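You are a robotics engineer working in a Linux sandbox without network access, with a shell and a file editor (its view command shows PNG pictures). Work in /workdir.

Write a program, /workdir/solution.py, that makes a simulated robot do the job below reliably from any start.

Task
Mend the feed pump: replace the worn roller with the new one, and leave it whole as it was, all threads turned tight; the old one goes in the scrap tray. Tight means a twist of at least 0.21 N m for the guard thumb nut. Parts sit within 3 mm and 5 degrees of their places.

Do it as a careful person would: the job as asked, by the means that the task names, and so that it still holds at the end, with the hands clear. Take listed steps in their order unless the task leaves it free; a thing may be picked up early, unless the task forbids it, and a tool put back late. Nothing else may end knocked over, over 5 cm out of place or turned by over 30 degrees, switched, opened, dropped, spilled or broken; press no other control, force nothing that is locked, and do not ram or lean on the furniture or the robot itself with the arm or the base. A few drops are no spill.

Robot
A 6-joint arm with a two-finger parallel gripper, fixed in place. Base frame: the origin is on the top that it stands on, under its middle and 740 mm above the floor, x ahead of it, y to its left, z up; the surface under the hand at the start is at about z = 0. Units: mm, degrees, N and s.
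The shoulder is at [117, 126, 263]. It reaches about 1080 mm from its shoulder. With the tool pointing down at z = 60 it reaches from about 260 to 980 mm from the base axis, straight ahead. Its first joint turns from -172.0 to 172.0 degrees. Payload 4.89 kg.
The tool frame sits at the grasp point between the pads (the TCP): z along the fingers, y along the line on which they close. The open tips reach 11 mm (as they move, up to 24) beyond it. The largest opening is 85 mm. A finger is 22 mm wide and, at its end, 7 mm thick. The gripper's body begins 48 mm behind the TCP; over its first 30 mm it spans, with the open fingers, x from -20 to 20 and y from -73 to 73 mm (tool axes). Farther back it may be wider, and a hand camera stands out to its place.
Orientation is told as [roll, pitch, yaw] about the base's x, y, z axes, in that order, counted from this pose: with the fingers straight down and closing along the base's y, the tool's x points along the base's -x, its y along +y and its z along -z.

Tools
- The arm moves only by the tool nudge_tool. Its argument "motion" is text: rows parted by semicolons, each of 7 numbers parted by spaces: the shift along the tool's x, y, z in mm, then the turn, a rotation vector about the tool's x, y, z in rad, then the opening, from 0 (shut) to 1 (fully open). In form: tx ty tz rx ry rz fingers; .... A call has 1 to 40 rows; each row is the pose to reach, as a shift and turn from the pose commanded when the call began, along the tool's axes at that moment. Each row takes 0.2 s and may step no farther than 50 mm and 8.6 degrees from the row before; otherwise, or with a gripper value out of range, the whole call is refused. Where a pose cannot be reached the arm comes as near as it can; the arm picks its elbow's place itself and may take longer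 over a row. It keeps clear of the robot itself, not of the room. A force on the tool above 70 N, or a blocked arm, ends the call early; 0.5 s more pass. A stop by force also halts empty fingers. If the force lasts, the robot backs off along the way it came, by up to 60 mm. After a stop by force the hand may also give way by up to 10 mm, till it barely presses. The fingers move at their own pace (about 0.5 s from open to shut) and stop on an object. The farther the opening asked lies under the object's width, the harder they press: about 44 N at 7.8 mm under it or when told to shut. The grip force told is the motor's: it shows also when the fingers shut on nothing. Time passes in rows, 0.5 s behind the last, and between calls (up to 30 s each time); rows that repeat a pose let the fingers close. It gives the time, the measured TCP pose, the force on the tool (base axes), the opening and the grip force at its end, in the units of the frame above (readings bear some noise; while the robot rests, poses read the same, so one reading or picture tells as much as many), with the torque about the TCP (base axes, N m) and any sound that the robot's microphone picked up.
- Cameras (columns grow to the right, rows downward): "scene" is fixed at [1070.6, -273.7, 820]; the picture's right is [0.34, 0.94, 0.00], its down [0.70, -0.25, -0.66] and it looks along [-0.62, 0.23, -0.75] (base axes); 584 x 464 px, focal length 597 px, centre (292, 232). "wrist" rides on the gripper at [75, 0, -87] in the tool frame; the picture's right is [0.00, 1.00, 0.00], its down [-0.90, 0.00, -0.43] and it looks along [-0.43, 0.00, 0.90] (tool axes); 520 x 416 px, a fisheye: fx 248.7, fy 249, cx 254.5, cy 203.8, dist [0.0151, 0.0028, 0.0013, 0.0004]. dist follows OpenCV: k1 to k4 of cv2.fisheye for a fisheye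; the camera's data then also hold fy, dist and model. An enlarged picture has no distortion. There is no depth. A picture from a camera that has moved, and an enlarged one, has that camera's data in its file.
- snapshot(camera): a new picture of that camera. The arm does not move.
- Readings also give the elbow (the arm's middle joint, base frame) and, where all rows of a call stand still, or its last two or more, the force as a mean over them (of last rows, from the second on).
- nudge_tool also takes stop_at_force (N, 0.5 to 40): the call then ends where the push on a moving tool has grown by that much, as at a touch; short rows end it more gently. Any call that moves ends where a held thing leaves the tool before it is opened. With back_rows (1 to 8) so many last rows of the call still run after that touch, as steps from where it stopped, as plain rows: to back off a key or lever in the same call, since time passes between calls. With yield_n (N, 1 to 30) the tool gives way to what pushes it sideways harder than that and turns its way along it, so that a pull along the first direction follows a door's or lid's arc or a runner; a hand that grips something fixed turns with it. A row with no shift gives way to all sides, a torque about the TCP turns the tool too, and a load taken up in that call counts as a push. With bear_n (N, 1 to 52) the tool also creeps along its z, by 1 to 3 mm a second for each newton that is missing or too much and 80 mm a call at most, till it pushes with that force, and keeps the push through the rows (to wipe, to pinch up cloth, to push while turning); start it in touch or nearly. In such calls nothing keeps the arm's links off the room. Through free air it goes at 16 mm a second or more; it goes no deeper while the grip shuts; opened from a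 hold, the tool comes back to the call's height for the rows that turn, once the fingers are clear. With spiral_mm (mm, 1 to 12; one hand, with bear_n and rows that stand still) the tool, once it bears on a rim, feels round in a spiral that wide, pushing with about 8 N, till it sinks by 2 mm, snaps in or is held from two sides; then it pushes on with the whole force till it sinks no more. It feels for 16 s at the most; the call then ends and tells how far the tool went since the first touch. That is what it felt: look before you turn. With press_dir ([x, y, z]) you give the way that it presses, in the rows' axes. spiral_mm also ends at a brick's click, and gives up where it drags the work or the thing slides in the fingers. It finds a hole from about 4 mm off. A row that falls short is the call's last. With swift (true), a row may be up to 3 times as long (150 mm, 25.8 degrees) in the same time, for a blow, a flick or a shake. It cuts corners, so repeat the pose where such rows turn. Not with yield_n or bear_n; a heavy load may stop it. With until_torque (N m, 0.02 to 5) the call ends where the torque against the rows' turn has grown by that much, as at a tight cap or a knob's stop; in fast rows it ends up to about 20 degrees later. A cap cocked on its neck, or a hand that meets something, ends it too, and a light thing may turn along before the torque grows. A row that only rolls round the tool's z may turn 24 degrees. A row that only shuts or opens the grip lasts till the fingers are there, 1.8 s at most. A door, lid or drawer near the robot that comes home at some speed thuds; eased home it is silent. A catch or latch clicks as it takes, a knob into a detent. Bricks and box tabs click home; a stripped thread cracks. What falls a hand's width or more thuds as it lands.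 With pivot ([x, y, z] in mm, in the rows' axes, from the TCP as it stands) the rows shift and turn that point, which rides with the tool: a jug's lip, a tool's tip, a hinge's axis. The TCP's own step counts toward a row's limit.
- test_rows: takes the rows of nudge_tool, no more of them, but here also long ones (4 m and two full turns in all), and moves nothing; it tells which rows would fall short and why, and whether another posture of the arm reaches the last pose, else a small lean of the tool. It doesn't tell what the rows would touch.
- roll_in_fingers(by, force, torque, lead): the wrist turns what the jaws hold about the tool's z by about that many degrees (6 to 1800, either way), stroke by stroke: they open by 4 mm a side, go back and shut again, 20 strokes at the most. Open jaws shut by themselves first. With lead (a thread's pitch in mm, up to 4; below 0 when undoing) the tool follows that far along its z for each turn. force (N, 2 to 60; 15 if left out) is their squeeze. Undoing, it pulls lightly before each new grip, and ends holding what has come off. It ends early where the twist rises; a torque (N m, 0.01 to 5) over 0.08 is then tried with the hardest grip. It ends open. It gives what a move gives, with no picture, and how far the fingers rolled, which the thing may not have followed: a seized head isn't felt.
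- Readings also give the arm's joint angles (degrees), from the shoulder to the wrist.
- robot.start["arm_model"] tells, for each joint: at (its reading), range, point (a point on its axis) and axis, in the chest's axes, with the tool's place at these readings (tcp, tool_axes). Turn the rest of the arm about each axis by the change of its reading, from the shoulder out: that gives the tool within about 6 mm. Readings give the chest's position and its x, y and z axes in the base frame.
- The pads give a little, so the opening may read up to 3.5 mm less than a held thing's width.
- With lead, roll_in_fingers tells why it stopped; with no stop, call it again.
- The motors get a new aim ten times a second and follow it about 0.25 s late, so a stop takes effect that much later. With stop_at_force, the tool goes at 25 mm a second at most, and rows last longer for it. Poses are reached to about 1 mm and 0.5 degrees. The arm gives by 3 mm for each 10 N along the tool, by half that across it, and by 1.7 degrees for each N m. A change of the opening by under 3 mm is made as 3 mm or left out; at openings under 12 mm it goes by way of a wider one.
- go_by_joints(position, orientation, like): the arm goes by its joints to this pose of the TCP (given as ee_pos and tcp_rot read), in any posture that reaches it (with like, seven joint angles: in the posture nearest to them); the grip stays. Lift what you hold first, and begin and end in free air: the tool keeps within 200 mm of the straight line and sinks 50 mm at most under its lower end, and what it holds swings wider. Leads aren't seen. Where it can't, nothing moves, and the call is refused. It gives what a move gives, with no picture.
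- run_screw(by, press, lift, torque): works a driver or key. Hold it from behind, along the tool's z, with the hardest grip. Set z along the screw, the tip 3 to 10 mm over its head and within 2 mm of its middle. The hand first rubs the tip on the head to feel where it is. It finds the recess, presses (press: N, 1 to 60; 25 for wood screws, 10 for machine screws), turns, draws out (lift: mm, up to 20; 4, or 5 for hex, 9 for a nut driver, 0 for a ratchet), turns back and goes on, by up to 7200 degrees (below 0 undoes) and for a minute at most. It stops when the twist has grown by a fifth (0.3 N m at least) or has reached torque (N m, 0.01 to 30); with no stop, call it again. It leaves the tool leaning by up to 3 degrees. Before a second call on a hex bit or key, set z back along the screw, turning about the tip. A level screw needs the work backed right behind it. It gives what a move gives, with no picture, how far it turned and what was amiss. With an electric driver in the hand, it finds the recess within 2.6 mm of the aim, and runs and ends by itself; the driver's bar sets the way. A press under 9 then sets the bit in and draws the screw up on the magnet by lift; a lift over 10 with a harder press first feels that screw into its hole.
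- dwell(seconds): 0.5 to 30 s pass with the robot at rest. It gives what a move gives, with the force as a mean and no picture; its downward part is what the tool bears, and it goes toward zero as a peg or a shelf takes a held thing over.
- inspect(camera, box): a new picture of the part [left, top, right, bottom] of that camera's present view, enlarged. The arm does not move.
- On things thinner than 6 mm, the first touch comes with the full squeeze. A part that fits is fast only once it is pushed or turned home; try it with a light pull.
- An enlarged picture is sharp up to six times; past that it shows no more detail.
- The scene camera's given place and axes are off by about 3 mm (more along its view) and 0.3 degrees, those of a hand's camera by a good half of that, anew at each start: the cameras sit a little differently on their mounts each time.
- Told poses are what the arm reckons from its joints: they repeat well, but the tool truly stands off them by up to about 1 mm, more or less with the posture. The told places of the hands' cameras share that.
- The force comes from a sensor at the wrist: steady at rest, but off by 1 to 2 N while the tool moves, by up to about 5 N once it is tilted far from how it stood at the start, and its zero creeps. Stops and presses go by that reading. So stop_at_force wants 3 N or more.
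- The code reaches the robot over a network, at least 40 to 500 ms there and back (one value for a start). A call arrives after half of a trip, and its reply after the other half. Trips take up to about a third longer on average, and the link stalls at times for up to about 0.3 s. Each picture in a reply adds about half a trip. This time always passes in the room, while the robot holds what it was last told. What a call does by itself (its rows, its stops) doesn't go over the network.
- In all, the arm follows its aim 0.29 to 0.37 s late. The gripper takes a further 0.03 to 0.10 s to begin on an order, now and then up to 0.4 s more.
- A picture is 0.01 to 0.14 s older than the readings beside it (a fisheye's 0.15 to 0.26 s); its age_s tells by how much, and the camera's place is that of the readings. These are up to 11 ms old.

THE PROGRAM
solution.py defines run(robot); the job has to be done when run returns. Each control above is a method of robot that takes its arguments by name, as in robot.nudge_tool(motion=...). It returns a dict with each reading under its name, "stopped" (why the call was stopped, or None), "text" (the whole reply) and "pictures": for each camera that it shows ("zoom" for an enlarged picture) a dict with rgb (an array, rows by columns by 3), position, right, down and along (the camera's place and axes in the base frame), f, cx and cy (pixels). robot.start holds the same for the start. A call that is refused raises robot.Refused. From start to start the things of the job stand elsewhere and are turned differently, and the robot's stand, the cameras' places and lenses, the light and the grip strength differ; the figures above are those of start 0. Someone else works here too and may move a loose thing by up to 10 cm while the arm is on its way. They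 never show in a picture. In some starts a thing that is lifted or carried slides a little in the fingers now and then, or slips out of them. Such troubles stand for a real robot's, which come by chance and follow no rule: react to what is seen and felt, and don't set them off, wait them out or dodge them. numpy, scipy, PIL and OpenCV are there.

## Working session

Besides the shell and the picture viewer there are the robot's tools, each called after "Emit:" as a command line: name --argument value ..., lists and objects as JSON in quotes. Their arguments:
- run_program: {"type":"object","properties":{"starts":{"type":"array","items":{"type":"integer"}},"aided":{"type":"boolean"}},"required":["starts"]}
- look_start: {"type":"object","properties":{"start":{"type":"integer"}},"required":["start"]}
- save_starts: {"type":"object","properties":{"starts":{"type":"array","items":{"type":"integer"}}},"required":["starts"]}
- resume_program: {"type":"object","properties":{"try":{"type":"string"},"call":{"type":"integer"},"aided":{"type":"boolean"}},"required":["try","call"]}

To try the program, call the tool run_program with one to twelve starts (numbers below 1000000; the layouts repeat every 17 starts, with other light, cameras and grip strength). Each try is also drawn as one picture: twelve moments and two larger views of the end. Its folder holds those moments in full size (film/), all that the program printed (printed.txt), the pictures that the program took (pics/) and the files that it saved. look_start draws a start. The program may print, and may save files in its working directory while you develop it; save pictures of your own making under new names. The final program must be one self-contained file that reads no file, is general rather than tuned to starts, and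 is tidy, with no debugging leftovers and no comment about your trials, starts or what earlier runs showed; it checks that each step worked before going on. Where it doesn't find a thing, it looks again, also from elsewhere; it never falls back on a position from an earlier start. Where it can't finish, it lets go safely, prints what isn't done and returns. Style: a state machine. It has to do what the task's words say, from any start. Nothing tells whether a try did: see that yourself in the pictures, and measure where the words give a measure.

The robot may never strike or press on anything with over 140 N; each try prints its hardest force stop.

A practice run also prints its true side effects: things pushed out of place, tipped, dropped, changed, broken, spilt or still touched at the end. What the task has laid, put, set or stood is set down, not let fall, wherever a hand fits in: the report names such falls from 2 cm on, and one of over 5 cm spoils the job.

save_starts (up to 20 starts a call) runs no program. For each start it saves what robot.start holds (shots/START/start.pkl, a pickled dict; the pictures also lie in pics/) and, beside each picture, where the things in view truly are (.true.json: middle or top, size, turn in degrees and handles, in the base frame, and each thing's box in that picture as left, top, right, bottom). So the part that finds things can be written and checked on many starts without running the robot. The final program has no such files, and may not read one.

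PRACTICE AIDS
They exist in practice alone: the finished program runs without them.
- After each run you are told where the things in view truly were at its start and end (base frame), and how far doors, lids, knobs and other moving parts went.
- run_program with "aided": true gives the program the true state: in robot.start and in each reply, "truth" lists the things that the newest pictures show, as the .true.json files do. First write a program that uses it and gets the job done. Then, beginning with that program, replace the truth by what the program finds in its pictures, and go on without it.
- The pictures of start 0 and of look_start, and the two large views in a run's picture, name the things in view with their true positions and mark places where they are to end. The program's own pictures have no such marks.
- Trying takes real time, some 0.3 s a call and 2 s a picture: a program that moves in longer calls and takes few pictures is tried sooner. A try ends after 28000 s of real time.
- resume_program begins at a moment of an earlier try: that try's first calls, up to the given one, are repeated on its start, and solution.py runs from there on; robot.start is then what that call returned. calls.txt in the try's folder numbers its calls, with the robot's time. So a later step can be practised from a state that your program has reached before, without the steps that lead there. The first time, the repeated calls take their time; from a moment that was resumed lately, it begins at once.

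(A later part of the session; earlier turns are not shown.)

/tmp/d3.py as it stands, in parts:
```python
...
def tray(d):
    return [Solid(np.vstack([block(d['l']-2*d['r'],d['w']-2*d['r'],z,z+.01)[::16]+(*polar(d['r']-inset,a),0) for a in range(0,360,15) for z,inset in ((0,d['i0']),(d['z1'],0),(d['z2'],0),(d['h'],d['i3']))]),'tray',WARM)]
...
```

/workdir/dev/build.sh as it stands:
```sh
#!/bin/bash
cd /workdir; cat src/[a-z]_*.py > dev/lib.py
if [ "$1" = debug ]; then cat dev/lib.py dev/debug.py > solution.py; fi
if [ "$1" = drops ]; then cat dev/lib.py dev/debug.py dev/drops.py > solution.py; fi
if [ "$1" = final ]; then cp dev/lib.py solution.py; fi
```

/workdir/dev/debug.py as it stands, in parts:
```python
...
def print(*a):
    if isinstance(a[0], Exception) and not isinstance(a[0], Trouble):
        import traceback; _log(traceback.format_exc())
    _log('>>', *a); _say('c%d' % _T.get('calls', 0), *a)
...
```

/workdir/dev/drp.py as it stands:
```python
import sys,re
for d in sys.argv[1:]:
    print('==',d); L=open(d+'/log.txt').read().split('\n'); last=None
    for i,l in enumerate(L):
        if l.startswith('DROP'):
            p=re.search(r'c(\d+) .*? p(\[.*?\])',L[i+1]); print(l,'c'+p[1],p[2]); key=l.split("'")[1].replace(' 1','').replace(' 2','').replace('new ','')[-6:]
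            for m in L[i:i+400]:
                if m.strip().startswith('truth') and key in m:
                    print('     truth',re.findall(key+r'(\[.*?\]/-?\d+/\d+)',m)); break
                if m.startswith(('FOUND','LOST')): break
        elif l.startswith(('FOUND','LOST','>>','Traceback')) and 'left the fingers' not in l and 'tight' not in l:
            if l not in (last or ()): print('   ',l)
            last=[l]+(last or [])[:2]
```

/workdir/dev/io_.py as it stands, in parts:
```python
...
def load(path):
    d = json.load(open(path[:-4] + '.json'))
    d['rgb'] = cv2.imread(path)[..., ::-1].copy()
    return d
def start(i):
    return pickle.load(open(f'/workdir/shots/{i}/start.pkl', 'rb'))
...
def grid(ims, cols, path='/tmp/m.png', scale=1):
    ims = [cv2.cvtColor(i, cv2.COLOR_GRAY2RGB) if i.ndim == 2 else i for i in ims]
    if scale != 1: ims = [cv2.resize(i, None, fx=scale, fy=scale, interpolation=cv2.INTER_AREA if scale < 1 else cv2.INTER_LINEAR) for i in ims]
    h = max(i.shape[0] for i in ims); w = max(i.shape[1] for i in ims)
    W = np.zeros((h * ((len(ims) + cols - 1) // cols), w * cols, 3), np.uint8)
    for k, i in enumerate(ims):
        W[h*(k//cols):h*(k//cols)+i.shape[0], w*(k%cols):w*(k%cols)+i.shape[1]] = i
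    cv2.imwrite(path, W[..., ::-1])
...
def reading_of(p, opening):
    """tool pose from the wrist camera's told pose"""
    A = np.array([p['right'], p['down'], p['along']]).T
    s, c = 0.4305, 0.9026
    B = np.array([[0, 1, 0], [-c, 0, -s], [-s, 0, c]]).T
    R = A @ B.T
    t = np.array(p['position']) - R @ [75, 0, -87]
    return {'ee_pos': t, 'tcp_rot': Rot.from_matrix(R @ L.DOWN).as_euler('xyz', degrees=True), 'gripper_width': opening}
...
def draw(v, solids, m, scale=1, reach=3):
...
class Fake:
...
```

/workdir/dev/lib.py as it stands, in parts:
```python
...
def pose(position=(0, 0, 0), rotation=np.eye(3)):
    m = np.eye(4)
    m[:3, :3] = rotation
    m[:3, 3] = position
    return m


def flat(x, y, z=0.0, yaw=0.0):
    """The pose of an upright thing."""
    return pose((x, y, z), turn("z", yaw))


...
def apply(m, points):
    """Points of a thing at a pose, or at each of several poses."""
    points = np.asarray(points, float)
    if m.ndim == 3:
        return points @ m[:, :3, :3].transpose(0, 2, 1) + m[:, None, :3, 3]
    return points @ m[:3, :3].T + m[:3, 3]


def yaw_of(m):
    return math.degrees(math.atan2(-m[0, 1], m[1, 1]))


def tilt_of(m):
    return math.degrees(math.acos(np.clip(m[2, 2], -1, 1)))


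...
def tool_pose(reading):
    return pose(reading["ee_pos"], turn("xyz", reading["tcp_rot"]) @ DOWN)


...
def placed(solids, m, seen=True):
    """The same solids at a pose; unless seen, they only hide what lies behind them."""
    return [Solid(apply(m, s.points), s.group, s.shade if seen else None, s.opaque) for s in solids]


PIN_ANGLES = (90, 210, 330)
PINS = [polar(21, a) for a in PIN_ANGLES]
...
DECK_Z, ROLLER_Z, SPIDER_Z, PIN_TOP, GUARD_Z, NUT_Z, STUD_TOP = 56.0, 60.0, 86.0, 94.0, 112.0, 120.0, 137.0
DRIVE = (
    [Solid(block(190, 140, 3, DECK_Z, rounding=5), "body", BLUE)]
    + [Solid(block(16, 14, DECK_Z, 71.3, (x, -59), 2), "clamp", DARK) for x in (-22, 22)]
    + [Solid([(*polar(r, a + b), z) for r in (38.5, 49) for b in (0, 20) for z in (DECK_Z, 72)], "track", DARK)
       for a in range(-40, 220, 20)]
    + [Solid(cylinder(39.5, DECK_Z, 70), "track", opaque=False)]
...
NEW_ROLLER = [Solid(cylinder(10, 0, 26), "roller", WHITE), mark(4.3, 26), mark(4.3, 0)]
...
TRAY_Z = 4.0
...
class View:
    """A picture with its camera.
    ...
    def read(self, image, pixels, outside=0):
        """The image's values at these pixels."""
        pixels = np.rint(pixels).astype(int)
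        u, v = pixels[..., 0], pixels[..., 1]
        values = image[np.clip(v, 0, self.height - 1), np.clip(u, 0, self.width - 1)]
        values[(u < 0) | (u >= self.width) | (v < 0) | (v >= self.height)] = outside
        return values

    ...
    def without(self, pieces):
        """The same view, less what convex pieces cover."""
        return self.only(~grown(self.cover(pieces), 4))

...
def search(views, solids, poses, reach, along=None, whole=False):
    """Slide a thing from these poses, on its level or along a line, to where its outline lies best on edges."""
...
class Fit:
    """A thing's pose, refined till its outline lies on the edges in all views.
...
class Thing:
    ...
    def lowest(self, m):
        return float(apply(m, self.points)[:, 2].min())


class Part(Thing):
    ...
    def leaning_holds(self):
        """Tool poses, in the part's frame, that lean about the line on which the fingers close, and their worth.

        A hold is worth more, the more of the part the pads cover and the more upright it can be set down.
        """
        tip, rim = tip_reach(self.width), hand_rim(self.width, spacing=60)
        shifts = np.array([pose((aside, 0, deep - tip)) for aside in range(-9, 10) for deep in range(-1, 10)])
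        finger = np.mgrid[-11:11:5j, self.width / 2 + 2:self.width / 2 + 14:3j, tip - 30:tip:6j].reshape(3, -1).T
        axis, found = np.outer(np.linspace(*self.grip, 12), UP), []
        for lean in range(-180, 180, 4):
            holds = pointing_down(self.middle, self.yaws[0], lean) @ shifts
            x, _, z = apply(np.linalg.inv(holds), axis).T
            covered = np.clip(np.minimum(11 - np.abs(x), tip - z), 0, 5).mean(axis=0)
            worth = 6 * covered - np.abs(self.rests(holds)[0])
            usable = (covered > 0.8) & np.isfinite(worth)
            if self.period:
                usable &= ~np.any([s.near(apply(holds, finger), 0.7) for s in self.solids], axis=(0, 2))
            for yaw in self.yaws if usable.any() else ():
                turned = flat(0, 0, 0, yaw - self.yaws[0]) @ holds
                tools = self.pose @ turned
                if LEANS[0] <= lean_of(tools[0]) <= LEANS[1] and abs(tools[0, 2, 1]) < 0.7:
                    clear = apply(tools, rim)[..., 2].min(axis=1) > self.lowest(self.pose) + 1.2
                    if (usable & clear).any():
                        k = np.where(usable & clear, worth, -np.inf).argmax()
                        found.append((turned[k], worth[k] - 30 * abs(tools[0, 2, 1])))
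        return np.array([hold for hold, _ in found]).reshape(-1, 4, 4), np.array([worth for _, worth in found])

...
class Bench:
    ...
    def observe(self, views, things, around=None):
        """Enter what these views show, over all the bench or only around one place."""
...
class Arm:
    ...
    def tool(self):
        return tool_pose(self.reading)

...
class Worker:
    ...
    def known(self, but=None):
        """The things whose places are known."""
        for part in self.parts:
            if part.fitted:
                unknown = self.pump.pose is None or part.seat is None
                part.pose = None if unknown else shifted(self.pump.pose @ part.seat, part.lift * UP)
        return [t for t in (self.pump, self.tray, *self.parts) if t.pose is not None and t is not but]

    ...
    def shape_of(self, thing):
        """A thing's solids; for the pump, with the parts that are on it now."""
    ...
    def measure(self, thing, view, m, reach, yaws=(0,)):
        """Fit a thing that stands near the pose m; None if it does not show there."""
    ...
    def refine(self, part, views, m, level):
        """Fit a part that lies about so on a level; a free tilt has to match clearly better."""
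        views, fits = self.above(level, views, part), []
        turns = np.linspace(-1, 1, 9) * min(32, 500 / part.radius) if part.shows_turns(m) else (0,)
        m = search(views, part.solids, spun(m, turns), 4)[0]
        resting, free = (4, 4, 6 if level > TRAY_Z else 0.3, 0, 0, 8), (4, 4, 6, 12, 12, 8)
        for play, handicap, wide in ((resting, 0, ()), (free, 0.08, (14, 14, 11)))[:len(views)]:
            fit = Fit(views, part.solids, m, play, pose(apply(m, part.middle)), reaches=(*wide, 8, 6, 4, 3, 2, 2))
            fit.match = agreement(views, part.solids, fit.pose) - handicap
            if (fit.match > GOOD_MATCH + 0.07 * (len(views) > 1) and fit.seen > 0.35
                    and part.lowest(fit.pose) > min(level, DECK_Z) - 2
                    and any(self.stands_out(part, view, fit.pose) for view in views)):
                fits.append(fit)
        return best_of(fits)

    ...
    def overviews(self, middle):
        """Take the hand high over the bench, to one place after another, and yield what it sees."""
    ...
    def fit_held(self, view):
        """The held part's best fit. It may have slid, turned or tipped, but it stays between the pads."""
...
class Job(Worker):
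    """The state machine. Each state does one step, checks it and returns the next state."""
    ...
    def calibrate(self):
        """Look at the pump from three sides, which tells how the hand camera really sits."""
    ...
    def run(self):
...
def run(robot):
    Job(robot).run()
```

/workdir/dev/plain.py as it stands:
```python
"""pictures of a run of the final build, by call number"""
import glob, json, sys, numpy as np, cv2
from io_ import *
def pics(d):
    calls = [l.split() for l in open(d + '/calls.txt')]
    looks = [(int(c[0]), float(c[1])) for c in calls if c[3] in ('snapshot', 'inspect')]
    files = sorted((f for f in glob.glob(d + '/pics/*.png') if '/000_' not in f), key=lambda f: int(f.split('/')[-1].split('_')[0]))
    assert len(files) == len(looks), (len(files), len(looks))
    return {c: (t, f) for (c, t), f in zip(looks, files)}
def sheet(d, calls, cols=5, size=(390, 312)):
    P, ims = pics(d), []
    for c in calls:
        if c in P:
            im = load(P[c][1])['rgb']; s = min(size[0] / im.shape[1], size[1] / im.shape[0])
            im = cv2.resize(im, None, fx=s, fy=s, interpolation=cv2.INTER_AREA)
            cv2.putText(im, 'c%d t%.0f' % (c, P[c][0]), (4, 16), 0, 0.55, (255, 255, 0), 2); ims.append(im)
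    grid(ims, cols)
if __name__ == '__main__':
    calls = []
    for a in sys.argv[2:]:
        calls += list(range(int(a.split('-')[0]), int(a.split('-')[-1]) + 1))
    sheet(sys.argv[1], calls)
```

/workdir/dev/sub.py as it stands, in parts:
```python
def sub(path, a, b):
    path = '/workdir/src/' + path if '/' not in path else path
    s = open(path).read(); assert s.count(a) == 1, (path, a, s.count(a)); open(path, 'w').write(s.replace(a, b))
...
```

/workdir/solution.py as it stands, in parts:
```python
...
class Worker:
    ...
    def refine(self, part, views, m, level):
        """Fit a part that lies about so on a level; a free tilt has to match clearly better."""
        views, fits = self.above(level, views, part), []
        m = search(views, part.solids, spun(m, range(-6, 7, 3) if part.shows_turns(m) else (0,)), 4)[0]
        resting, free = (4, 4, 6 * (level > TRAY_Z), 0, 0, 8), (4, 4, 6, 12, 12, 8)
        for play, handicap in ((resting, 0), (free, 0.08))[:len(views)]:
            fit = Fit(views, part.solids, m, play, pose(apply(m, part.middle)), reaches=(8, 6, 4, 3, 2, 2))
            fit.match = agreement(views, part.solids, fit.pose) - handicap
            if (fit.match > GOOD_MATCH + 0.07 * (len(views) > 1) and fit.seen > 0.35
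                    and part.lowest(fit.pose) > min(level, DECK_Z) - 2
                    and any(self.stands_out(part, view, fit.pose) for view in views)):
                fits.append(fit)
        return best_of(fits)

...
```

```bash
cd /workdir; python3 dev/drp.py runs/027_start2055 runs/027_start2053 | cut -c1-150 | head -90; grep -n "c13[0-4] \|c12[0-9] " runs/027_start2055/log.txt | cut -c1-200 | head -12; grep -A14 -n "STATE fetch thumb nut 2" runs/027_start2055/log.txt | cut -c1-190 | sed -n 18,36p
```

```text
== runs/027_start2055
    FOUND new roller [ 336.5 -363.2   13. ] tilt 0 yaw 0
DROP ('thumb nut 1', True) c53 [402.1, -294.3, 67.6]
     truth ['[392, -317, 8]/63/180']
    FOUND thumb nut 1 [ 392.4 -317.9    5.5] tilt 180 yaw -177
    >> the thumb nut 1 is not where it was
    FOUND thumb nut 1 [ 359.9 -201.    15. ] tilt 90 yaw 137
    FOUND thumb nut 1 [ 360.1 -201.1   15. ] tilt 90 yaw 137
    FOUND thumb nut 1 [ 360.  -200.8   15. ] tilt 90 yaw 137
    FOUND thumb nut 1 [ 360.  -201.1   15. ] tilt 90 yaw 138
    FOUND thumb nut 1 [ 360.2 -201.3   15. ] tilt 90 yaw 136
    FOUND thumb nut 1 [ 360.  -200.9   15. ] tilt 90 yaw 137
    FOUND thumb nut 1 [ 360.5 -201.6   15. ] tilt 90 yaw 136
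    FOUND thumb nut 1 [ 360.2 -201.1   15. ] tilt 90 yaw 137
    FOUND thumb nut 1 [ 359.9 -201.1   15. ] tilt 90 yaw 137
    FOUND thumb nut 1 [ 360.1 -201.2   15. ] tilt 90 yaw 137
    FOUND thumb nut 1 [ 360.  -201.4   13.7] tilt 91 yaw 40
    FOUND thumb nut 1 [ 359.9 -201.    15. ] tilt 90 yaw 138
    LOST thumb nut 1
DROP ('guard', True) c364 [544.1, -216.7, 176.5]
    FOUND guard [ 543.9 -216.8  128.3] tilt 0 yaw -14
DROP ('spider', True) c429 [445.4, -157.6, 192.7]
     truth ['[545, -211, 97]/-15/0']
    FOUND spider [ 543.7 -217.   100.9] tilt 0 yaw -15
DROP ('worn roller', True) c488 [747.6, -250.5, 192.2]
     truth ['[511, -310, 9]/54/90']
    FOUND worn roller [ 510.9 -310.5   10. ] tilt 90 yaw -126
    FOUND worn roller [ 651.2 -328.1   10. ] tilt 90 yaw 105
DROP ('spider', False) c574 [545.0, -217.0, 141.5]
    FOUND spider [ 544.1 -216.7  101.2] tilt 0 yaw -14
DROP ('guard', False) c635 [543.8, -216.6, 186.7]
     truth ['[543, -216, 125]/-15/0']
    FOUND guard [ 543.5 -216.7  128.4] tilt 0 yaw -15
DROP ('thumb nut 2', False) c703 [526.2, -256.6, 191.8]
    FOUND thumb nut 2 [ 360.  -201.1   15. ] tilt 90 yaw 137
    >> the thumb nut 2 is not where it was
    FOUND thumb nut 2 [ 360.1 -201.4   15. ] tilt 90 yaw 137
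    FOUND thumb nut 2 [ 360.  -200.7   15. ] tilt 90 yaw 137
    FOUND thumb nut 2 [ 360.2 -201.    15. ] tilt 90 yaw 137
    FOUND thumb nut 2 [ 360.2 -201.5   15. ] tilt 90 yaw 136
    FOUND thumb nut 2 [ 360.3 -201.    15. ] tilt 90 yaw 137
    FOUND thumb nut 2 [ 360.1 -201.    15. ] tilt 90 yaw 137
    FOUND thumb nut 2 [ 360.2 -201.2   15. ] tilt 90 yaw 137
    FOUND thumb nut 2 [ 360. -201.   15.] tilt 90 yaw 138
    FOUND thumb nut 2 [ 360. -201.   15.] tilt 90 yaw 137
    FOUND thumb nut 2 [ 359.9 -201.1   15. ] tilt 90 yaw 137
    FOUND thumb nut 2 [ 360.2 -201.1   15. ] tilt 90 yaw 137
    FOUND thumb nut 2 [ 359.6 -201.1   15. ] tilt 90 yaw 137
    FOUND thumb nut 2 [ 360.  -201.1   15. ] tilt 90 yaw 137
    LOST thumb nut 2
    >> The pump is mended.
== runs/027_start2053
    FOUND new roller [319.4  70.1  13. ] tilt 0 yaw 0
DROP ('thumb nut 1', True) c50 [528.3, -88.3, 191.6]
     truth ['[487, -95, 135]/113/0']
    FOUND thumb nut 1 [487.  -95.4 138.4] tilt 0 yaw 9
DROP ('thumb nut 2', True) c114 [738.0, -53.7, 67.9]
     truth ['[738, -54, 8]/101/0']
    FOUND thumb nut 2 [737.9 -53.9  10.6] tilt 0 yaw -4
DROP ('guard', True) c161 [668.7, -20.5, 191.3]
     truth ['[554, -82, 120]/69/0']
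    FOUND guard [554.1 -81.7 124.5] tilt 0 yaw 69
DROP ('spider', True) c224 [540.8, -1.4, 191.4]
    FOUND spider [551.7 -82.8 101.3] tilt 0 yaw 11
DROP ('worn roller', True) c283 [572.3, -90.2, 192.0]
     truth ['[571, -90, 73]/13/0']
    FOUND worn roller [571.5 -89.8  73.1] tilt 0 yaw -17
DROP ('new roller', False) c370 [571.8, -90.1, 191.8]
     truth ['[536, -97, 73]/43/0', '[564, -121, 65]/94/90']
    FOUND new roller [ 564.1 -120.6   65.9] tilt 90 yaw -85
    >> the fingers cannot get at the new roller
    LOST new roller
DROP ('spider', False) c408 [541.3, -0.3, 192.0]
     truth ['[581, 81, 11]/41/0']
    FOUND spider [584.7  77.5  14.5] tilt 0 yaw 41
DROP ('guard', False) c453 [709.1, -0.1, 191.5]
     truth ['[787, 41, 13]/75/0']
    FOUND guard [787.6  41.8  16.5] tilt 0 yaw 75
DROP ('thumb nut 1', False) c500 [630.9, 77.1, 192.2]
     truth ['[631, 77, 8]/140/0']
    FOUND thumb nut 1 [631.3  77.   10.6] tilt 0 yaw 4
DROP ('thumb nut 2', False) c568 [701.8, 29.0, 191.8]
    FOUND thumb nut 2 [827.8  24.5   5.5] tilt 180 yaw -178
    >> the thumb nut 2 is not where it was
    FOUND thumb nut 2 [ 366.2 -160.1   15. ] tilt 90 yaw -0
    >> The pump is mended.
305:    c120 t208 n7  p[361.6, -202.4, 200.0] r[0.2, -0.1, 144.4] F[0.8, 0.6, -0.8] Tz 0.02 w85.2 j6 160 
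309:      fit#226 nut pic121 match 0.53 seen 1.00 p [ 352.8 -208.7   15. ] yaw 136.6 tilt 90.0 moved [-0.1  0.   0. ] 
313:      fit#230 nut pic121 match 0.53 seen 1.00 p [ 353.  -208.9   14.5] yaw 44.1 tilt 90.2 moved [-0.  0.  0.] 
317:      fit#234 nut pic121 match 0.27 seen 1.00 p [ 364.8 -193.1    4.6] yaw -22.0 tilt 30.0 moved [-0.1 -0.   0. ] 
321:      fit#238 nut pic121 match 0.26 seen 1.00 p [ 365.  -193.6    4.4] yaw -20.6 tilt 28.4 moved [-0. -0.  0.] 
325:      fit#242 nut pic121 match 0.20 seen 1.00 p [ 360.9 -199.1    0.1] yaw -0.0 tilt 0.0 moved [-0.   0.1  0. ] 
329:      fit#246 nut pic121 match 0.20 seen 1.00 p [ 362.  -199.3    0.9] yaw 1.5 tilt 3.6 moved [0.1 0.1 0. ] 
333:      fit#250 nut pic121 match 0.21 seen 1.00 p [ 359.6 -204.    16. ] yaw -179.2 tilt 180.0 moved [ 0.  -0.1  0. ] 
337:      fit#254 nut pic121 match 0.18 seen 1.00 p [ 359.2 -203.8   15.2] yaw 179.3 tilt 175.7 moved [-0.1 -0.   0. ] 
339:STATE fetch thumb nut 1 c121 cpu 24
340:    c123 t214 n7  p[353.3, -208.9, 192.0] r[-0.1, 0.0, -133.4] F[0.9, 1.8, 0.1] Tz 0.01 w43.7 j6 76 
341:      fit#255 nut pic125 match 0.82 seen 1.00 p [ 353.  -208.4   15. ] yaw 136.3 tilt 90.0 moved [0.  0.4 0. ] 
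2553-    c719 t1154 n7  p[353.3, -208.7, 191.8] r[0.1, 0.2, -133.4] F[-0.1, 0.8, -0.7] Tz -0.01 w42.7 j6 76 
2554-      fit#2069 nut pic721 match 0.82 seen 1.00 p [ 352.8 -208.5   15. ] yaw 136.2 tilt 90.0 moved [0.  0.2 0. ] 
2555-    c722 t1157 n7  p[369.6, -191.1, 60.3] r[0.2, -13.9, -134.0] F[0.0, -0.1, -0.2] Tz 0.00 w42.7 j6 90 
2556-      fit#2070 nut pic723 match 0.55 seen 1.00 p [ 353.8 -207.5   15. ] yaw 135.0 tilt 90.0 moved [-0.2  0.1  0. ] 
2557->> the thumb nut 2 is not where it was
2558-STATE find_again thumb nut 2 c723 cpu 319
2559-    c725 t1163 n22  p[382.8, -205.6, 379.2] r[0.1, -0.3, -30.5] F[0.0, 0.2, -0.6] Tz -0.01 w84.7 j6 -23 
2560-      fit#2071 nut pic727 match 0.90 seen 1.00 p [ 353.1 -208.6   15. ] yaw 136.4 tilt 90.0 moved [ 0.1 -0.   0. ] 
2561-      fit#2072 nut pic727 match 0.89 seen 1.00 p [ 353.  -208.5   15. ] yaw 136.4 tilt 90.0 moved [-0.  0.  0.] 
2562-      fit#2073 nut pic727 match 0.27 seen 1.00 p [ 368.7 -195.8    4.6] yaw -67.4 tilt 30.0 moved [ 0.   0.3 -0. ] 
2563-      fit#2074 nut pic727 match 0.29 seen 1.00 p [ 368.7 -195.8    4.6] yaw -67.4 tilt 30.0 moved [0. 0. 0.] 
2564-      fit#2075 nut pic727 match 0.32 seen 1.00 p [ 363.5 -198.5    0.1] yaw 0.0 tilt 0.0 moved [0.6 0.  0. ] 
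2565-      fit#2076 nut pic727 match 0.30 seen 1.00 p [ 363.5 -198.4    0.1] yaw 0.0 tilt 0.0 moved [0.1 0.  0. ] 
2566-      fit#2077 nut pic727 match 0.25 seen 1.00 p [ 359.6 -203.3   16. ] yaw 177.7 tilt 180.0 moved [0.3 0.3 0. ] 
--
2620:STATE fetch thumb nut 2 c735 cpu 323
2621-    c737 t1178 n7  p[353.3, -209.0, 191.3] r[0.2, 0.4, -133.0] F[-0.8, 1.0, -0.6] Tz -0.01 w42.7 j6 75 
2622-      fit#2127 nut pic739 match 0.80 seen 1.00 p [ 352.8 -208.1   15. ] yaw 136.1 tilt 90.0 moved [-0.2 -0.   0. ] 
2623-    c740 t1182 n7  p[370.1, -190.7, 60.2] r[0.2, -13.8, -134.2] F[-0.6, 0.1, 0.4] Tz -0.01 w42.7 j6 90 
```

```bash
cd /workdir/dev; cat > /tmp/e.py <<'EOF'
from sub import *
sub('f_worker.py', "(4, 4, 6 if level > TRAY_Z else 0.3, 0, 0, 8)", "(4, 4, 6 * (level > TRAY_Z), 0, 0, 8)")
sub('d_things.py', ".min(axis=1) > self.lowest(self.pose) + 1.2", ".min(axis=1) > max(self.lowest(self.pose), 0) + 1.2")
EOF
PYTHONPATH=.:$PYTHONPATH python3 /tmp/e.py; ./build.sh; PYTHONPATH=.:$PYTHONPATH python3 /tmp/n2.py | head -13
cat > rim.py <<'EOF'


# ======== from a resumed moment: all but the second nut is done
MOST_VISITS = 14
def _resumed(robot):
    now = robot.start
    robot.start = _pickle.load(open('/workdir/shots/3085/start.pkl', 'rb'))
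    job = Job(robot)
    job.arm.reading = now; job.arm.aim = job.arm.tool; job.arm.opening = job.arm.width
    job.pump.pose, job.tray.pose = flat(606, -243, 0, -3), flat(876, -256, 0, -35)
    job.worn.seat = job.new.seat = flat(*PINS[2], ROLLER_Z, PIN_ANGLES[2])
    job.pump.solids = DRIVE + [s for k in (0, 1) for s in placed(NEW_ROLLER[:1], flat(*PINS[k], ROLLER_Z))]
    nut = job.nuts[1]
    job.new.fitted, job.worn.fitted, nut.fitted = True, False, False
    job.worn.pose = flat(876, -256, TRAY_Z)
    job.to_remove, job.to_fit = [], [nut]
    views = [job.scene]
    for view in job.overviews(job.pump.pose[:2, 3]):
        views.append(view)
        if len(views) > 3: break
    job.calibrate()
    job.bench.observe(views, job.known())
    nut.pose = flat(580, -120); job.sought = job.part = nut
    job.guess = job.find_again
    job.run()
_plain_run = _resumed
EOF
cd ..; cat dev/lib.py dev/debug.py dev/rim.py > solution.py
```

```text
lib 039_start3085 [ 605.5 -243.6    0. ] [-1.6  2.8 -2.6]
   (264, 266, 268) 0.68 [ 582.9 -138.4   15. ] t90 low 0.0 4s
   (287, 289, 291) 0.73 [ 475.2 -136.1   15. ] t90 low 0.0 4s
   (299, 301, 303) 0.72 [ 475.2 -136.3   15. ] t90 low -0.0 4s
   (317, 319, 321) 0.63 [ 475.1 -136.2   13.4] t90 low -1.5 4s
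   (341, 343, 345) 0.72 [ 475.1 -135.6   15. ] t90 low 0.0 4s
   (365, 367, 369) 0.72 [ 475.2 -136.1   15. ] t90 low 0.0 4s
   (377, 379, 381) 0.73 [ 475.2 -135.9   15. ] t90 low 0.0 4s
   (413, 415, 417) 0.72 [ 475.2 -136.4   15. ] t90 low -0.0 4s
   307 309 ['0.81 [ 475.1 -136.1   15. ]', '0.79 [ 474.7 -135.5   15. ]']
   325 327 ['0.82 [ 475.  -136.1   15. ]', '0.80 [ 474.6 -135.7   15. ]']
   349 351 ['0.80 [ 475.  -136.1   15. ]', '0.81 [ 474.5 -135.6   15. ]']
   481 483 ['0.82 [ 475.  -135.7   15. ]', '0.80 [ 474.7 -135.5   15. ]']Traceback (most recent call last):
  File "/tmp/n2.py", line 20, in <module>
    print('  ',tri,fit and '%.2f %s t%.0f low %.1f'%(fit.match,fit.pose[:3,3],M.tilt_of(fit.pose),part.lowest(fit.pose)),'%.0fs'%(time.time()-t),flush=True)
    ~~~~~^^^^^^^^^^^^^^^^^^^^^^^^^^^^^^^^^^^^^^^^^^^^^^^^^^^^^^^^^^^^^^^^^^^^^^^^^^^^^^^^^^^^^^^^^^^^^^^^^^^^^^^^^^^^^^^^^^^^^^^^^^^^^^^^^^^^^^^^^^^^^^^^^^^
BrokenPipeError: [Errno 32] Broken pipe
Exception ignored on flushing sys.stdout:
BrokenPipeError: [Errno 32] Broken pipe
```

Emit:
save_starts --starts '[3085]'

```text
shots/3085: start.pkl, pics/000_scene.true.json, pics/000_wrist.true.json
```

Emit:
resume_program --try "039_start3085" --call 256 --aided true

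```text
start 3085: the program crashed; ended at 480 s after 9 calls; force stops 0; side effects: none; picture: runs/043_start3085/film.png
truly, at the start (base frame, mm): feed pump drive middle [608.0, -243.0, 69.0], turned -3.0 degrees; roller middle [609.0, -222.0, 73.0], turned -3.0 degrees; roller middle [589.0, -252.0, 73.0], turned -3.0 degrees; roller middle [247.0, -315.0, 13.0], turned -167.0 degrees; rotor spider middle [608.0, -238.0, 97.0], turned -3.0 degrees; rotor guard middle [608.0, -243.0, 125.0], turned -3.0 degrees; guard thumb nut middle [542.0, -239.0, 128.0], turned -3.0 degrees; guard thumb nut middle [674.0, -247.0, 128.0], turned -3.0 degrees; worn roller middle [625.0, -255.0, 73.0], turned -3.0 degrees; scrap tray inside top [877.0, -256.0, 4.0], turned -35.0 degrees; feed pump leaflet middle [641.0, 81.0, 133.0], turned -21.0 degrees
truly, at the end (base frame, mm): feed pump drive middle [608.0, -243.0, 69.0], turned -3.0 degrees; roller middle [609.0, -222.0, 73.0], turned -3.0 degrees; roller middle [589.0, -253.0, 73.0], turned -3.0 degrees; roller middle [625.0, -255.0, 73.0], turned 57.0 degrees; rotor spider middle [608.0, -238.0, 97.0], turned -3.0 degrees; rotor guard middle [608.0, -244.0, 125.0], turned -4.0 degrees; guard thumb nut middle [542.0, -239.0, 128.0], turned -176.0 degrees; guard thumb nut middle [577.0, -137.0, 14.0], turned 87.0 degrees; worn roller middle [877.0, -256.0, 17.0], turned 3.0 degrees; scrap tray inside top [877.0, -256.0, 4.0], turned -35.0 degrees; scrap tray middle [877.0, -256.0, 15.0], turned -35.0 degrees
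Traceback (most recent call last):
  File "solution.py", line 1982, in run
    _plain_run(_Spy(robot))
    ~~~~~~~~~~^^^^^^^^^^^^^
  File "solution.py", line 2007, in _resumed
    job.calibrate()
    ~~~~~~~~~~~~~^^
  File "solution.py", line 1970, in g
    return f(self, *a, **k)
  File "solution.py", line 1529, in calibrate
    views = self.from_three_sides(pump, pump.pose, 14)
  File "solution.py", line 1120, in from_three_sides
    self.hover_over(m, height, angle)
    ~~~~~~~~~~~~~~~^^^^^^^^^^^^^^^^^^
  File "solution.py", line 1112, in hover_over
    if self.bench.from_tall(m[:3, 3]) < 80:
       ~~~~~~~~~~~~~~~~~~~~^^^^^^^^^^
  File "solution.py", line 786, in from_tall
    return self.distance(self.heights([]) >= self.TALL)[self.cells(points)]
                         ~~~~~~~~~~~~^^^^
  File "solution.py", line 772, in heights
    strange = ndimage.binary_opening(self.taken & ndimage.binary_erosion(self.top(), iterations=4))
                                                                         ~~~~~~~~^^
  File "solution.py", line 720, in top
    raise Trouble("the bench is not in view")
<run_path>.Trouble: the bench is not in view
```

```bash
cd /workdir; cp keep/v023.py solution.py; d=$(ls -dt runs/* | head -1); echo $d; grep -v "fit#" $d/log.txt | cut -c1-210 | head -120
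```

```text
runs/043_start3085
      truth crap tray[877, -256, 15]/-35/0 or spider[608, -238, 97]/-3/0 p leaflet[641, 81, 133]/-21/0 rn roller[877, -256, 17]/3/0 roller[589, -253, 73]/-3/0 roller[609, -222, 73]/-3/0 roller[625, -255, 73]/57
    c2 t474 n14  p[580.0, -200.7, 380.4] r[0.0, -0.2, -21.8] F[0.5, 0.1, -0.2] Tz 0.00 w84.7 j6 -13 
    c5 t477 n6  p[440.2, -360.0, 380.5] r[0.1, -0.1, -21.7] F[-0.1, 0.3, 0.5] Tz -0.01 w84.7 j6 -37 
    c8 t480 n8  p[731.4, -325.0, 380.3] r[-0.1, -0.1, -21.7] F[-0.3, 0.2, 0.3] Tz 0.01 w84.7 j6 -14 
STATE calibrate None c9 cpu 1
Traceback (most recent call last):
  File "solution.py", line 1982, in run
    _plain_run(_Spy(robot))
    ~~~~~~~~~~^^^^^^^^^^^^^
  File "solution.py", line 2007, in _resumed
    job.calibrate()
    ~~~~~~~~~~~~~^^
  File "solution.py", line 1970, in g
    return f(self, *a, **k)
  File "solution.py", line 1529, in calibrate
    views = self.from_three_sides(pump, pump.pose, 14)
  File "solution.py", line 1120, in from_three_sides
    self.hover_over(m, height, angle)
    ~~~~~~~~~~~~~~~^^^^^^^^^^^^^^^^^^
  File "solution.py", line 1112, in hover_over
    if self.bench.from_tall(m[:3, 3]) < 80:
       ~~~~~~~~~~~~~~~~~~~~^^^^^^^^^^
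  File "solution.py", line 786, in from_tall
    return self.distance(self.heights([]) >= self.TALL)[self.cells(points)]
                         ~~~~~~~~~~~~^^^^
  File "solution.py", line 772, in heights
    strange = ndimage.binary_opening(self.taken & ndimage.binary_erosion(self.top(), iterations=4))
                                                                         ~~~~~~~~^^
  File "solution.py", line 720, in top
    raise Trouble("the bench is not in view")
<run_path>.Trouble: the bench is not in view
```

```bash
cd /workdir; python3 - <<'EOF'
s=open('dev/rim.py').read()
s=s.replace("    job.calibrate()\n    job.bench.observe(views, job.known())\n","    job.bench.observe(views, job.known())\n    job.calibrate()\n")
open('dev/rim.py','w').write(s)
EOF
cat dev/lib.py dev/debug.py dev/rim.py > solution.py
```

```text
(no output)
```

Emit:
resume_program --try "039_start3085" --call 256 --aided true

```text
start 3085: the program ran to its end; ended at 670 s after 105 calls; force stops 0; side effects: none; picture: runs/044_start3085/film.png
truly, at the start (base frame, mm): feed pump drive middle [608.0, -243.0, 69.0], turned -3.0 degrees; roller middle [609.0, -222.0, 73.0], turned -3.0 degrees; roller middle [589.0, -252.0, 73.0], turned -3.0 degrees; roller middle [247.0, -315.0, 13.0], turned -167.0 degrees; rotor spider middle [608.0, -238.0, 97.0], turned -3.0 degrees; rotor guard middle [608.0, -243.0, 125.0], turned -3.0 degrees; guard thumb nut middle [542.0, -239.0, 128.0], turned -3.0 degrees; guard thumb nut middle [674.0, -247.0, 128.0], turned -3.0 degrees; worn roller middle [625.0, -255.0, 73.0], turned -3.0 degrees; scrap tray inside top [877.0, -256.0, 4.0], turned -35.0 degrees; feed pump leaflet middle [641.0, 81.0, 133.0], turned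 -21.0 degrees
truly, at the end (base frame, mm): feed pump drive middle [608.0, -243.0, 69.0], turned -4.0 degrees; roller middle [609.0, -222.0, 73.0], turned -3.0 degrees; roller middle [589.0, -253.0, 73.0], turned -4.0 degrees; roller middle [625.0, -255.0, 73.0], turned 57.0 degrees; rotor spider middle [608.0, -238.0, 97.0], turned -3.0 degrees; rotor guard middle [608.0, -244.0, 124.0], turned -4.0 degrees; guard thumb nut middle [542.0, -239.0, 128.0], turned -176.0 degrees; guard thumb nut middle [673.0, -247.0, 128.0], turned 170.0 degrees; worn roller middle [877.0, -256.0, 17.0], turned 3.0 degrees; scrap tray inside top [877.0, -256.0, 4.0], turned -35.0 degrees; scrap tray middle [877.0, -256.0, 15.0], turned -35.0 degrees; feed pump leaflet middle [641.0, 81.0, 133.0], turned -21.0 degrees
c96 the thumb nut 2 is tight: 0.41 N m
c105 The pump is mended.
```

```bash
cd /workdir; cp keep/v023.py solution.py; d=$(ls -dt runs/* | head -1); echo $d; grep -v "fit#" $d/log.txt | cut -c1-170 | head -120
```

```text
runs/044_start3085
      truth crap tray[877, -256, 15]/-35/0 or spider[608, -238, 97]/-3/0 p leaflet[641, 81, 133]/-21/0 rn roller[877, -256, 17]/3/0 roller[589, -253, 73]/-3/0 roller[609,
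    c2 t474 n14  p[580.0, -200.7, 380.4] r[0.0, -0.2, -21.8] F[0.5, 0.1, -0.2] Tz 0.00 w84.7 j6 -13 
    c5 t477 n6  p[440.2, -360.0, 380.5] r[0.1, -0.1, -21.7] F[-0.1, 0.3, 0.5] Tz -0.01 w84.7 j6 -37 
    c8 t480 n8  p[731.4, -325.0, 380.3] r[-0.1, -0.1, -21.7] F[-0.3, 0.2, 0.3] Tz 0.01 w84.7 j6 -14 
STATE calibrate None c9 cpu 1
    c10 t482 n6  p[605.5, -242.8, 250.2] r[-0.2, 0.1, -17.2] F[0.4, 0.0, 0.5] Tz 0.01 w84.7 j6 -20 
    c12 t485 n8  p[605.9, -243.1, 200.3] r[-0.2, -0.1, -106.8] F[0.1, 0.0, 0.7] Tz 0.01 w84.7 j6 70 
    c14 t487 n7  p[605.9, -242.9, 200.4] r[0.2, -0.1, 162.8] F[-0.1, 0.0, 0.7] Tz 0.01 w84.7 j6 160 
STATE find_again thumb nut 2 c15 cpu 2
    c17 t493 n17  p[545.5, -84.0, 380.6] r[-0.1, -0.1, -11.7] F[0.4, -0.2, 0.5] Tz -0.01 w84.7 j6 -14 
    c22 t498 n5  p[569.3, -155.8, 250.1] r[0.0, 0.0, -11.7] F[0.0, 0.1, 0.8] Tz 0.01 w84.7 j6 -20 
    c24 t501 n8  p[569.4, -155.6, 200.4] r[-0.1, 0.0, -101.5] F[0.3, -0.2, 0.9] Tz 0.01 w84.7 j6 70 
    c26 t504 n7  p[569.9, -156.5, 200.0] r[0.3, -0.1, 168.5] F[-0.2, 0.3, 0.6] Tz -0.01 w84.7 j6 160 
STATE fetch thumb nut 2 c27 cpu 10
STATE push_free thumb nut 2 c27 cpu 10
    c29 t514 n12  p[604.4, -137.7, 68.9] r[-0.2, 0.0, -90.2] F[0.1, 0.2, 0.9] Tz 0.00 w12.3 j6 62 
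    c30 t517 n8 {'stop_at_force': 5} p[604.7, -137.8, 28.6] r[-0.2, 0.0, -90.2] F[0.0, 0.1, 0.9] Tz 0.01 w12.3 j6 62 
    c31 t522 n22 {'stop_at_force': 8} p[497.0, -137.5, 29.3] r[-0.1, 0.0, -90.2] F[0.5, 0.0, 0.4] Tz 0.02 w12.3 j6 56 
    c32 t523 n2  p[496.3, -137.7, 68.6] r[-0.2, 0.0, -90.2] F[0.3, 0.3, 0.3] Tz -0.02 w12.3 j6 56 
STATE find_again thumb nut 2 c32 cpu 11
      truth thumb nut[470, -135, 14]/89/90
    c34 t527 n14  p[447.1, -99.0, 380.5] r[-0.2, 0.1, -16.1] F[0.6, 0.0, 0.3] Tz -0.01 w84.7 j6 -18 
    c39 t532 n4  p[469.5, -136.9, 250.7] r[0.1, -0.1, -16.8] F[0.0, 0.4, 1.1] Tz 0.01 w84.7 j6 -20 
    c41 t535 n8  p[469.9, -137.2, 200.9] r[-0.2, -0.1, -106.8] F[0.1, 0.1, 1.2] Tz 0.01 w84.7 j6 70 
    c43 t538 n7  p[469.8, -137.3, 200.8] r[0.0, -0.2, 163.4] F[0.2, -0.1, 0.4] Tz 0.00 w85.1 j6 160 
STATE fetch thumb nut 2 c44 cpu 18
    c46 t546 n12  p[477.5, -135.2, 192.4] r[0.0, 0.2, -1.8] F[-0.3, 0.0, 0.9] Tz 0.01 w43.1 j6 -34 
    c49 t550 n9  p[438.3, -133.7, 55.0] r[0.0, -29.8, -1.5] F[0.5, -0.6, 0.0] Tz 0.07 w43.1 j6 -49 
    c51 t551 n2  p[438.4, -135.0, 54.6] r[0.0, -29.8, -0.6] F[0.5, -0.7, -0.4] Tz 0.07 w43.1 j6 -50 
    c52 t553 n7 {'stop_at_force': 6} p[453.4, -135.1, 29.1] r[0.0, -29.8, -0.5] F[0.2, -1.0, -0.3] Tz 0.10 w43.1 j6 -48 
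    c53 t555 n1  p[453.2, -135.0, 29.3] r[0.0, -29.8, -0.5] F[0.0, -0.8, -0.2] Tz 0.07 w27.5 j6 -48 
STATE park thumb nut 2 c53 cpu 19
    c55 t563 n28  p[426.3, -320.5, 192.5] r[0.4, 60.3, -89.5] F[0.2, 3.6, 2.7] Tz 0.01 w27.5 j6 11 
      truth thumb nut[427, -304, 176]/-23/1
    c57 t565 n4  p[426.0, -320.2, 63.5] r[0.1, 60.1, -90.1] F[0.4, 3.4, 3.1] Tz 0.03 w27.5 j6 12 
      truth thumb nut[427, -304, 47]/-23/0
    c59 t567 n2  p[426.2, -320.7, 36.0] r[0.1, 60.1, -90.1] F[0.5, 3.3, 3.3] Tz 0.06 w27.5 j6 12 
    c60 t569 n7 {'stop_at_force': 4} p[425.9, -320.5, 24.2] r[0.0, 60.1, -90.1] F[0.2, 3.3, 3.6] Tz 0.02 w27.5 j6 12 stopped in row 7: FORCE; LINE
    c61 t570 n1  p[425.9, -320.5, 24.1] r[0.0, 60.1, -90.1] F[0.2, 3.4, 3.2] Tz 0.03 w40.7 j6 12 
    c62 t571 n2  p[425.9, -320.3, 54.0] r[0.0, 60.1, -90.1] F[0.9, 3.4, 2.3] Tz 0.08 w40.7 j6 12 
STATE fetch thumb nut 2 c62 cpu 21
      truth thumb nut[427, -304, 8]/-23/0
    c64 t575 n14  p[424.8, -304.3, 192.5] r[0.0, -0.1, -75.3] F[0.0, 0.2, 0.4] Tz -0.01 w43.6 j6 19 
    c67 t578 n7  p[425.2, -303.8, 46.4] r[0.0, 0.0, -75.3] F[0.1, -0.1, 0.7] Tz 0.00 w43.6 j6 19 
    c69 t580 n2  p[425.3, -303.8, 46.6] r[0.0, 0.0, -75.3] F[0.1, -0.1, 0.8] Tz 0.00 w43.6 j6 19 
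    c70 t581 n4 {'stop_at_force': 6} p[425.5, -303.9, 27.3] r[0.0, 0.0, -75.3] F[0.2, -0.2, 1.0] Tz 0.01 w43.6 j6 19 
    c71 t582 n1  p[425.5, -303.8, 27.4] r[0.0, 0.0, -75.3] F[-0.1, -0.1, 1.2] Tz 0.01 w29.7 j6 19 
STATE slip_on thumb nut 2 c71 cpu 22
    c72 t587 n20  p[672.3, -246.3, 191.7] r[-0.1, 0.1, 128.1] F[0.0, 0.0, 0.6] Tz -0.01 w29.7 j6 -162 
      truth thumb nut[673, -246, 172]/-179/1
    c74 t589 n2  p[671.7, -246.1, 178.4] r[-0.1, 0.1, 128.0] F[0.0, -0.2, 0.4] Tz 0.01 w29.7 j6 -162 
      truth thumb nut[672, -246, 159]/-179/1
    c77 t591 n2  p[671.2, -247.1, 168.3] r[0.0, 0.1, 128.5] F[0.0, -0.1, 0.5] Tz 0.00 w29.7 j6 -162 
    c78 t593 n8 {'stop_at_force': 5} p[672.2, -246.9, 163.4] r[-0.1, 0.1, 128.5] F[0.9, -0.1, 0.4] Tz 0.01 w29.7 j6 -162 stopped in row 4: FORCE; LINE
      truth thumb nut[672, -247, 144]/-179/1
    c80 t595 n7 {'stop_at_force': 9} p[673.3, -246.9, 154.6] r[-0.2, 0.2, 128.5] F[3.0, 1.8, 1.7] Tz 0.00 w29.7 j6 -162 stopped in row 5: FORCE; LINE
STATE screw_on thumb nut 2 c80 cpu 23
    c81 t596 n2  p[673.2, -246.9, 154.6] r[-0.4, 0.3, 128.4] F[5.4, -0.4, 0.7] Tz -0.01 w29.7 j6 -162 
    c82 t600 n15 {'until_torque': 0.12} p[673.1, -246.8, 153.3] r[0.0, 0.3, 164.2] F[8.0, 0.8, 0.4] Tz 0.03 w29.7 j6 162 
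    c83 t606 n19  p[672.6, -246.4, 152.9] r[-0.2, -0.2, 128.2] F[2.2, 1.4, 0.6] Tz 0.03 w29.9 j6 -162 
    c84 t610 n15 {'until_torque': 0.12} p[672.6, -246.5, 151.9] r[0.2, 0.0, 164.3] F[0.6, 0.9, 0.5] Tz 0.00 w29.9 j6 162 
    c85 t615 n19  p[672.7, -246.4, 152.4] r[-0.2, 0.1, 128.5] F[2.6, 1.1, 1.0] Tz 0.00 w29.7 j6 -162 
    c86 t620 n15 {'until_torque': 0.12} p[672.6, -246.9, 151.2] r[0.3, 0.0, 164.5] F[0.6, 0.7, 0.5] Tz 0.01 w29.7 j6 162 
    c87 t625 n19  p[672.6, -246.7, 151.7] r[0.0, 0.0, 128.5] F[2.2, 1.5, 1.1] Tz 0.01 w27.9 j6 -162 
    c88 t629 n15 {'until_torque': 0.12} p[672.7, -246.7, 150.5] r[0.3, -0.1, 164.3] F[1.2, 0.9, 0.7] Tz -0.01 w27.5 j6 162 
    c89 t634 n19  p[672.6, -246.7, 151.2] r[-0.1, 0.1, 128.4] F[2.2, 1.6, 1.5] Tz -0.01 w28.8 j6 -162 
    c90 t638 n15 {'until_torque': 0.12} p[673.3, -246.8, 150.1] r[0.2, 0.0, 164.1] F[6.2, -0.8, 0.8] Tz 0.03 w27.9 j6 162 
    c91 t644 n19  p[672.4, -246.2, 150.7] r[-0.2, 0.0, 128.4] F[2.0, 1.6, 1.1] Tz 0.00 w29.3 j6 -162 
    c92 t649 n15 {'until_torque': 0.12} p[673.8, -247.2, 149.6] r[0.2, 0.2, 164.2] F[5.7, -0.6, 0.9] Tz 0.02 w27.9 j6 162 
    c93 t654 n19  p[672.6, -246.3, 149.8] r[0.1, -0.2, 128.6] F[1.8, 1.1, 1.2] Tz 0.01 w29.3 j6 -162 
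    c94 t658 n15 {'until_torque': 0.12} p[672.8, -247.3, 149.3] r[0.1, -0.1, -114.9] F[0.5, -0.6, 0.4] Tz -0.21 w27.5 j6 81 stopped in row 13: the torque grew by the amou
STATE tighten thumb nut 2 c94 cpu 23
    c95 t659 n1  p[672.8, -247.3, 149.3] r[0.0, -0.2, -119.7] F[-0.5, 0.2, 1.5] Tz 0.32 w27.5 j6 86 
    c96 t660 n1  p[672.8, -247.2, 149.3] r[0.0, -0.2, -122.7] F[-0.4, 0.2, 0.7] Tz 0.41 w27.5 j6 89 
>> the thumb nut 2 is tight: 0.41 N m
    c97 t661 n1  p[672.8, -247.2, 149.3] r[0.0, -0.2, -123.4] F[0.1, 0.1, 0.7] Tz 0.00 w40.7 j6 90 
    c98 t662 n2  p[672.9, -247.0, 178.8] r[0.0, -0.2, -123.4] F[0.5, 0.3, -0.1] Tz -0.02 w40.7 j6 90 
STATE check_seat thumb nut 2 c98 cpu 23
      truth roller[589, -253, 73]/-4/0 thumb nut[673, -247, 128]/170/0 tor guard[608, -244, 124]/-4/0 ump drive[608, -243, 69]/-4/0
    c100 t665 n5  p[606.6, -242.4, 259.6] r[-0.1, 0.0, -126.6] F[0.3, 0.0, 0.6] Tz -0.01 w85.1 j6 90 
    c102 t668 n7  p[876.6, -254.9, 259.2] r[-0.3, 0.1, -115.9] F[0.0, 0.3, 1.0] Tz 0.02 w85.1 j6 90 
STATE finish thumb nut 2 c104 cpu 24
    c105 t670 n2  p[876.4, -255.3, 259.5] r[-0.3, 0.0, -115.8] F[0.1, 0.2, 0.6] Tz 0.00 w85.1 j6 89 
>> The pump is mended.
```

```bash
cd /workdir; python3 - <<'EOF'
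import glob,re
from collections import Counter
tot=Counter()
for d in sorted(glob.glob('runs/03[3-9]_start*')):
    s=''.join(l.split()[3][0] for l in open(d+'/calls.txt'))
    # a fitting: over the seat (n i), lower (n), then per attempt: i i n n ...
    out=[]
    for m in re.finditer(r'nin((?:iin+(?:in+)*?)+)(?=i?[tn]|it|$)',s): pass
    for m in re.finditer(r'nin((?:iin{1,3}(?:n*in{1,3}){0,4}?)+)',s): pass
    k=[len(re.findall('iin',seg)) for seg in re.split(r'[st]',s) if 'niin' in seg]
    print(d[5:],k)
EOF
```

```text
033_start3072 [1, 1, 1, 1, 2, 2]
033_start3073 [1, 1, 1, 1, 1, 2]
033_start3074 [1, 1, 1, 1, 2, 2]
033_start3075 [1, 1, 1, 1, 1, 2]
033_start3076 []
033_start3077 [1, 1, 1, 1, 1, 2]
038_start3076 [1, 1, 1, 1, 1, 2]
038_start4006 [1, 1, 1, 1, 1, 3]
038_start4023 [1, 1, 1, 1, 1, 2]
039_start3078 [1, 1, 1, 1, 1, 2]
039_start3079 [1, 1, 1, 1, 1, 2]
039_start3080 [1, 1, 1, 1, 1, 2]
039_start3081 [1, 1, 1, 1, 1, 2]
039_start3082 [1, 1, 1, 1, 1, 2]
039_start3083 [1, 1, 1, 1, 1, 2]
039_start3084 [1, 1, 1, 1, 1, 2]
039_start3085 [1, 1, 1, 1, 1]
039_start3086 [1, 1, 2, 1, 5, 3]
039_start3087 [1, 1, 1, 1, 1, 2]
039_start3088 [1, 1, 1, 1, 1, 2]
039_start3089 [1, 1, 1, 1, 2, 2]
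```

```bash
cd /workdir/dev; cat > /tmp/n4.py <<'EOF'
from plain import *
import lib as M
np.set_printoptions(suppress=True, precision=2)
P=pics('../runs/039_start3086'); job=M.Job(Fake(start(9)))
sock=M.apply(np.linalg.inv(M.tool_pose({'ee_pos':[479.9,31.7,318.9],'tcp_rot':[-0.1,-0.1,0.1]})),[405.4,32.3,405.3]); print(sock)
def V(c,op,mount=np.zeros(6)):
    p=load(P[c][1]); r=reading_of(p,op); T=M.tool_pose(r); r['ee_pos']=np.array(p['position'])-T[:3,:3]@sock
    return M.View(p,r,sock,mount)
vs=[V(c,85) for c in (14,16,18)]; solids=job.shape_of(job.pump)
f=M.Fit(vs,solids,M.search(vs[:1],solids,[M.flat(484,-169,0,7)],8)[0],mount=np.zeros(6),reaches=(10,8,6,4,3,2,2)); mount=f.mount; job.pump.pose=f.pose
print(f.match,f.pose[:3,3],M.yaw_of(f.pose),mount[:3],np.degrees(mount[3:]))
ims=[draw(v,solids,f.pose) for v in vs]
nut=job.part=job.nuts[0]
for n in job.nuts: n.fitted=False
job.worn.fitted=False; job.in_hand=M.pose((0,0,nut.grip_height),M.DOWN)
for a,b in ((276,277),(284,285),(292,293),(300,301),(308,309)):
    v=V(a,28,mount); h=job.fit_held(v); job.in_hand=np.linalg.inv(v.tool)@h.pose
    w=V(b,28,mount); w=w.without([M.apply(w.tool@job.in_hand,s.points) for s in nut.solids if s.opaque])
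    g=job.measure(job.pump,w,job.pump.pose,4,(-2,0,2)); job.pump.pose=g.pose
    print(a,'%.2f'%h.match,job.in_hand[:3,3],'tilt %.1f'%M.tilt_of(job.in_hand),'| %.2f'%g.match,g.pose[:2,3],'%.2f'%M.yaw_of(g.pose),(g.pose@nut.seat)[:2,3],'tool',v.tool[:3,3],'%.0f'%M.yaw_of(v.tool))
    if a==276: ims+=[draw(v,nut.solids,h.pose),draw(w,job.shape_of(job.pump),g.pose)]
for c in (280,288,296,304,332):
    v=V(c,28,mount); print(c,v.tool[:3,3])
    if c==280: ims.append(draw(v,None,None))
grid(ims,3)
EOF
PYTHONPATH=.:$PYTHONPATH python3 /tmp/n4.py
```

```text
[ 74.35   0.58 -86.53]
0.8952029262269797 [ 484.68 -168.83    0.  ] 7.181829734771621 [-0.01  0.39 -0.92] [0.07 0.11 0.06]
276 0.89 [-1.06  0.4  26.8 ] tilt 180.0 | 0.83 [ 484.18 -168.64] 7.10 [ 418.68 -176.8 ] tool [ 419.56 -177.33  177.14] 117
284 0.98 [-1.    0.54 26.67] tilt 180.0 | 0.85 [ 484.43 -168.47] 7.00 [ 418.92 -176.51] tool [ 420.06 -177.42  168.96] 116
292 0.96 [-0.67  0.52 25.98] tilt 180.0 | 0.82 [ 484.11 -168.44] 7.11 [ 418.61 -176.6 ] tool [ 420.03 -177.36  167.93] 116
300 0.94 [-0.62  0.53 25.64] tilt 180.0 | 0.83 [ 484.06 -168.54] 7.14 [ 418.57 -176.75] tool [ 421.14 -177.43  167.86] 116
308 0.94 [-0.68  0.54 25.62] tilt 180.0 | 0.85 [ 484.24 -168.85] 7.09 [ 418.75 -177.  ] tool [ 418.15 -177.15  167.64] 116
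280 [ 419.92 -177.72  162.63]
288 [ 420.09 -177.47  162.21]
296 [ 421.26 -177.51  162.66]
304 [ 418.72 -177.43  162.52]
332 [ 418.85 -173.74  175.16]
```

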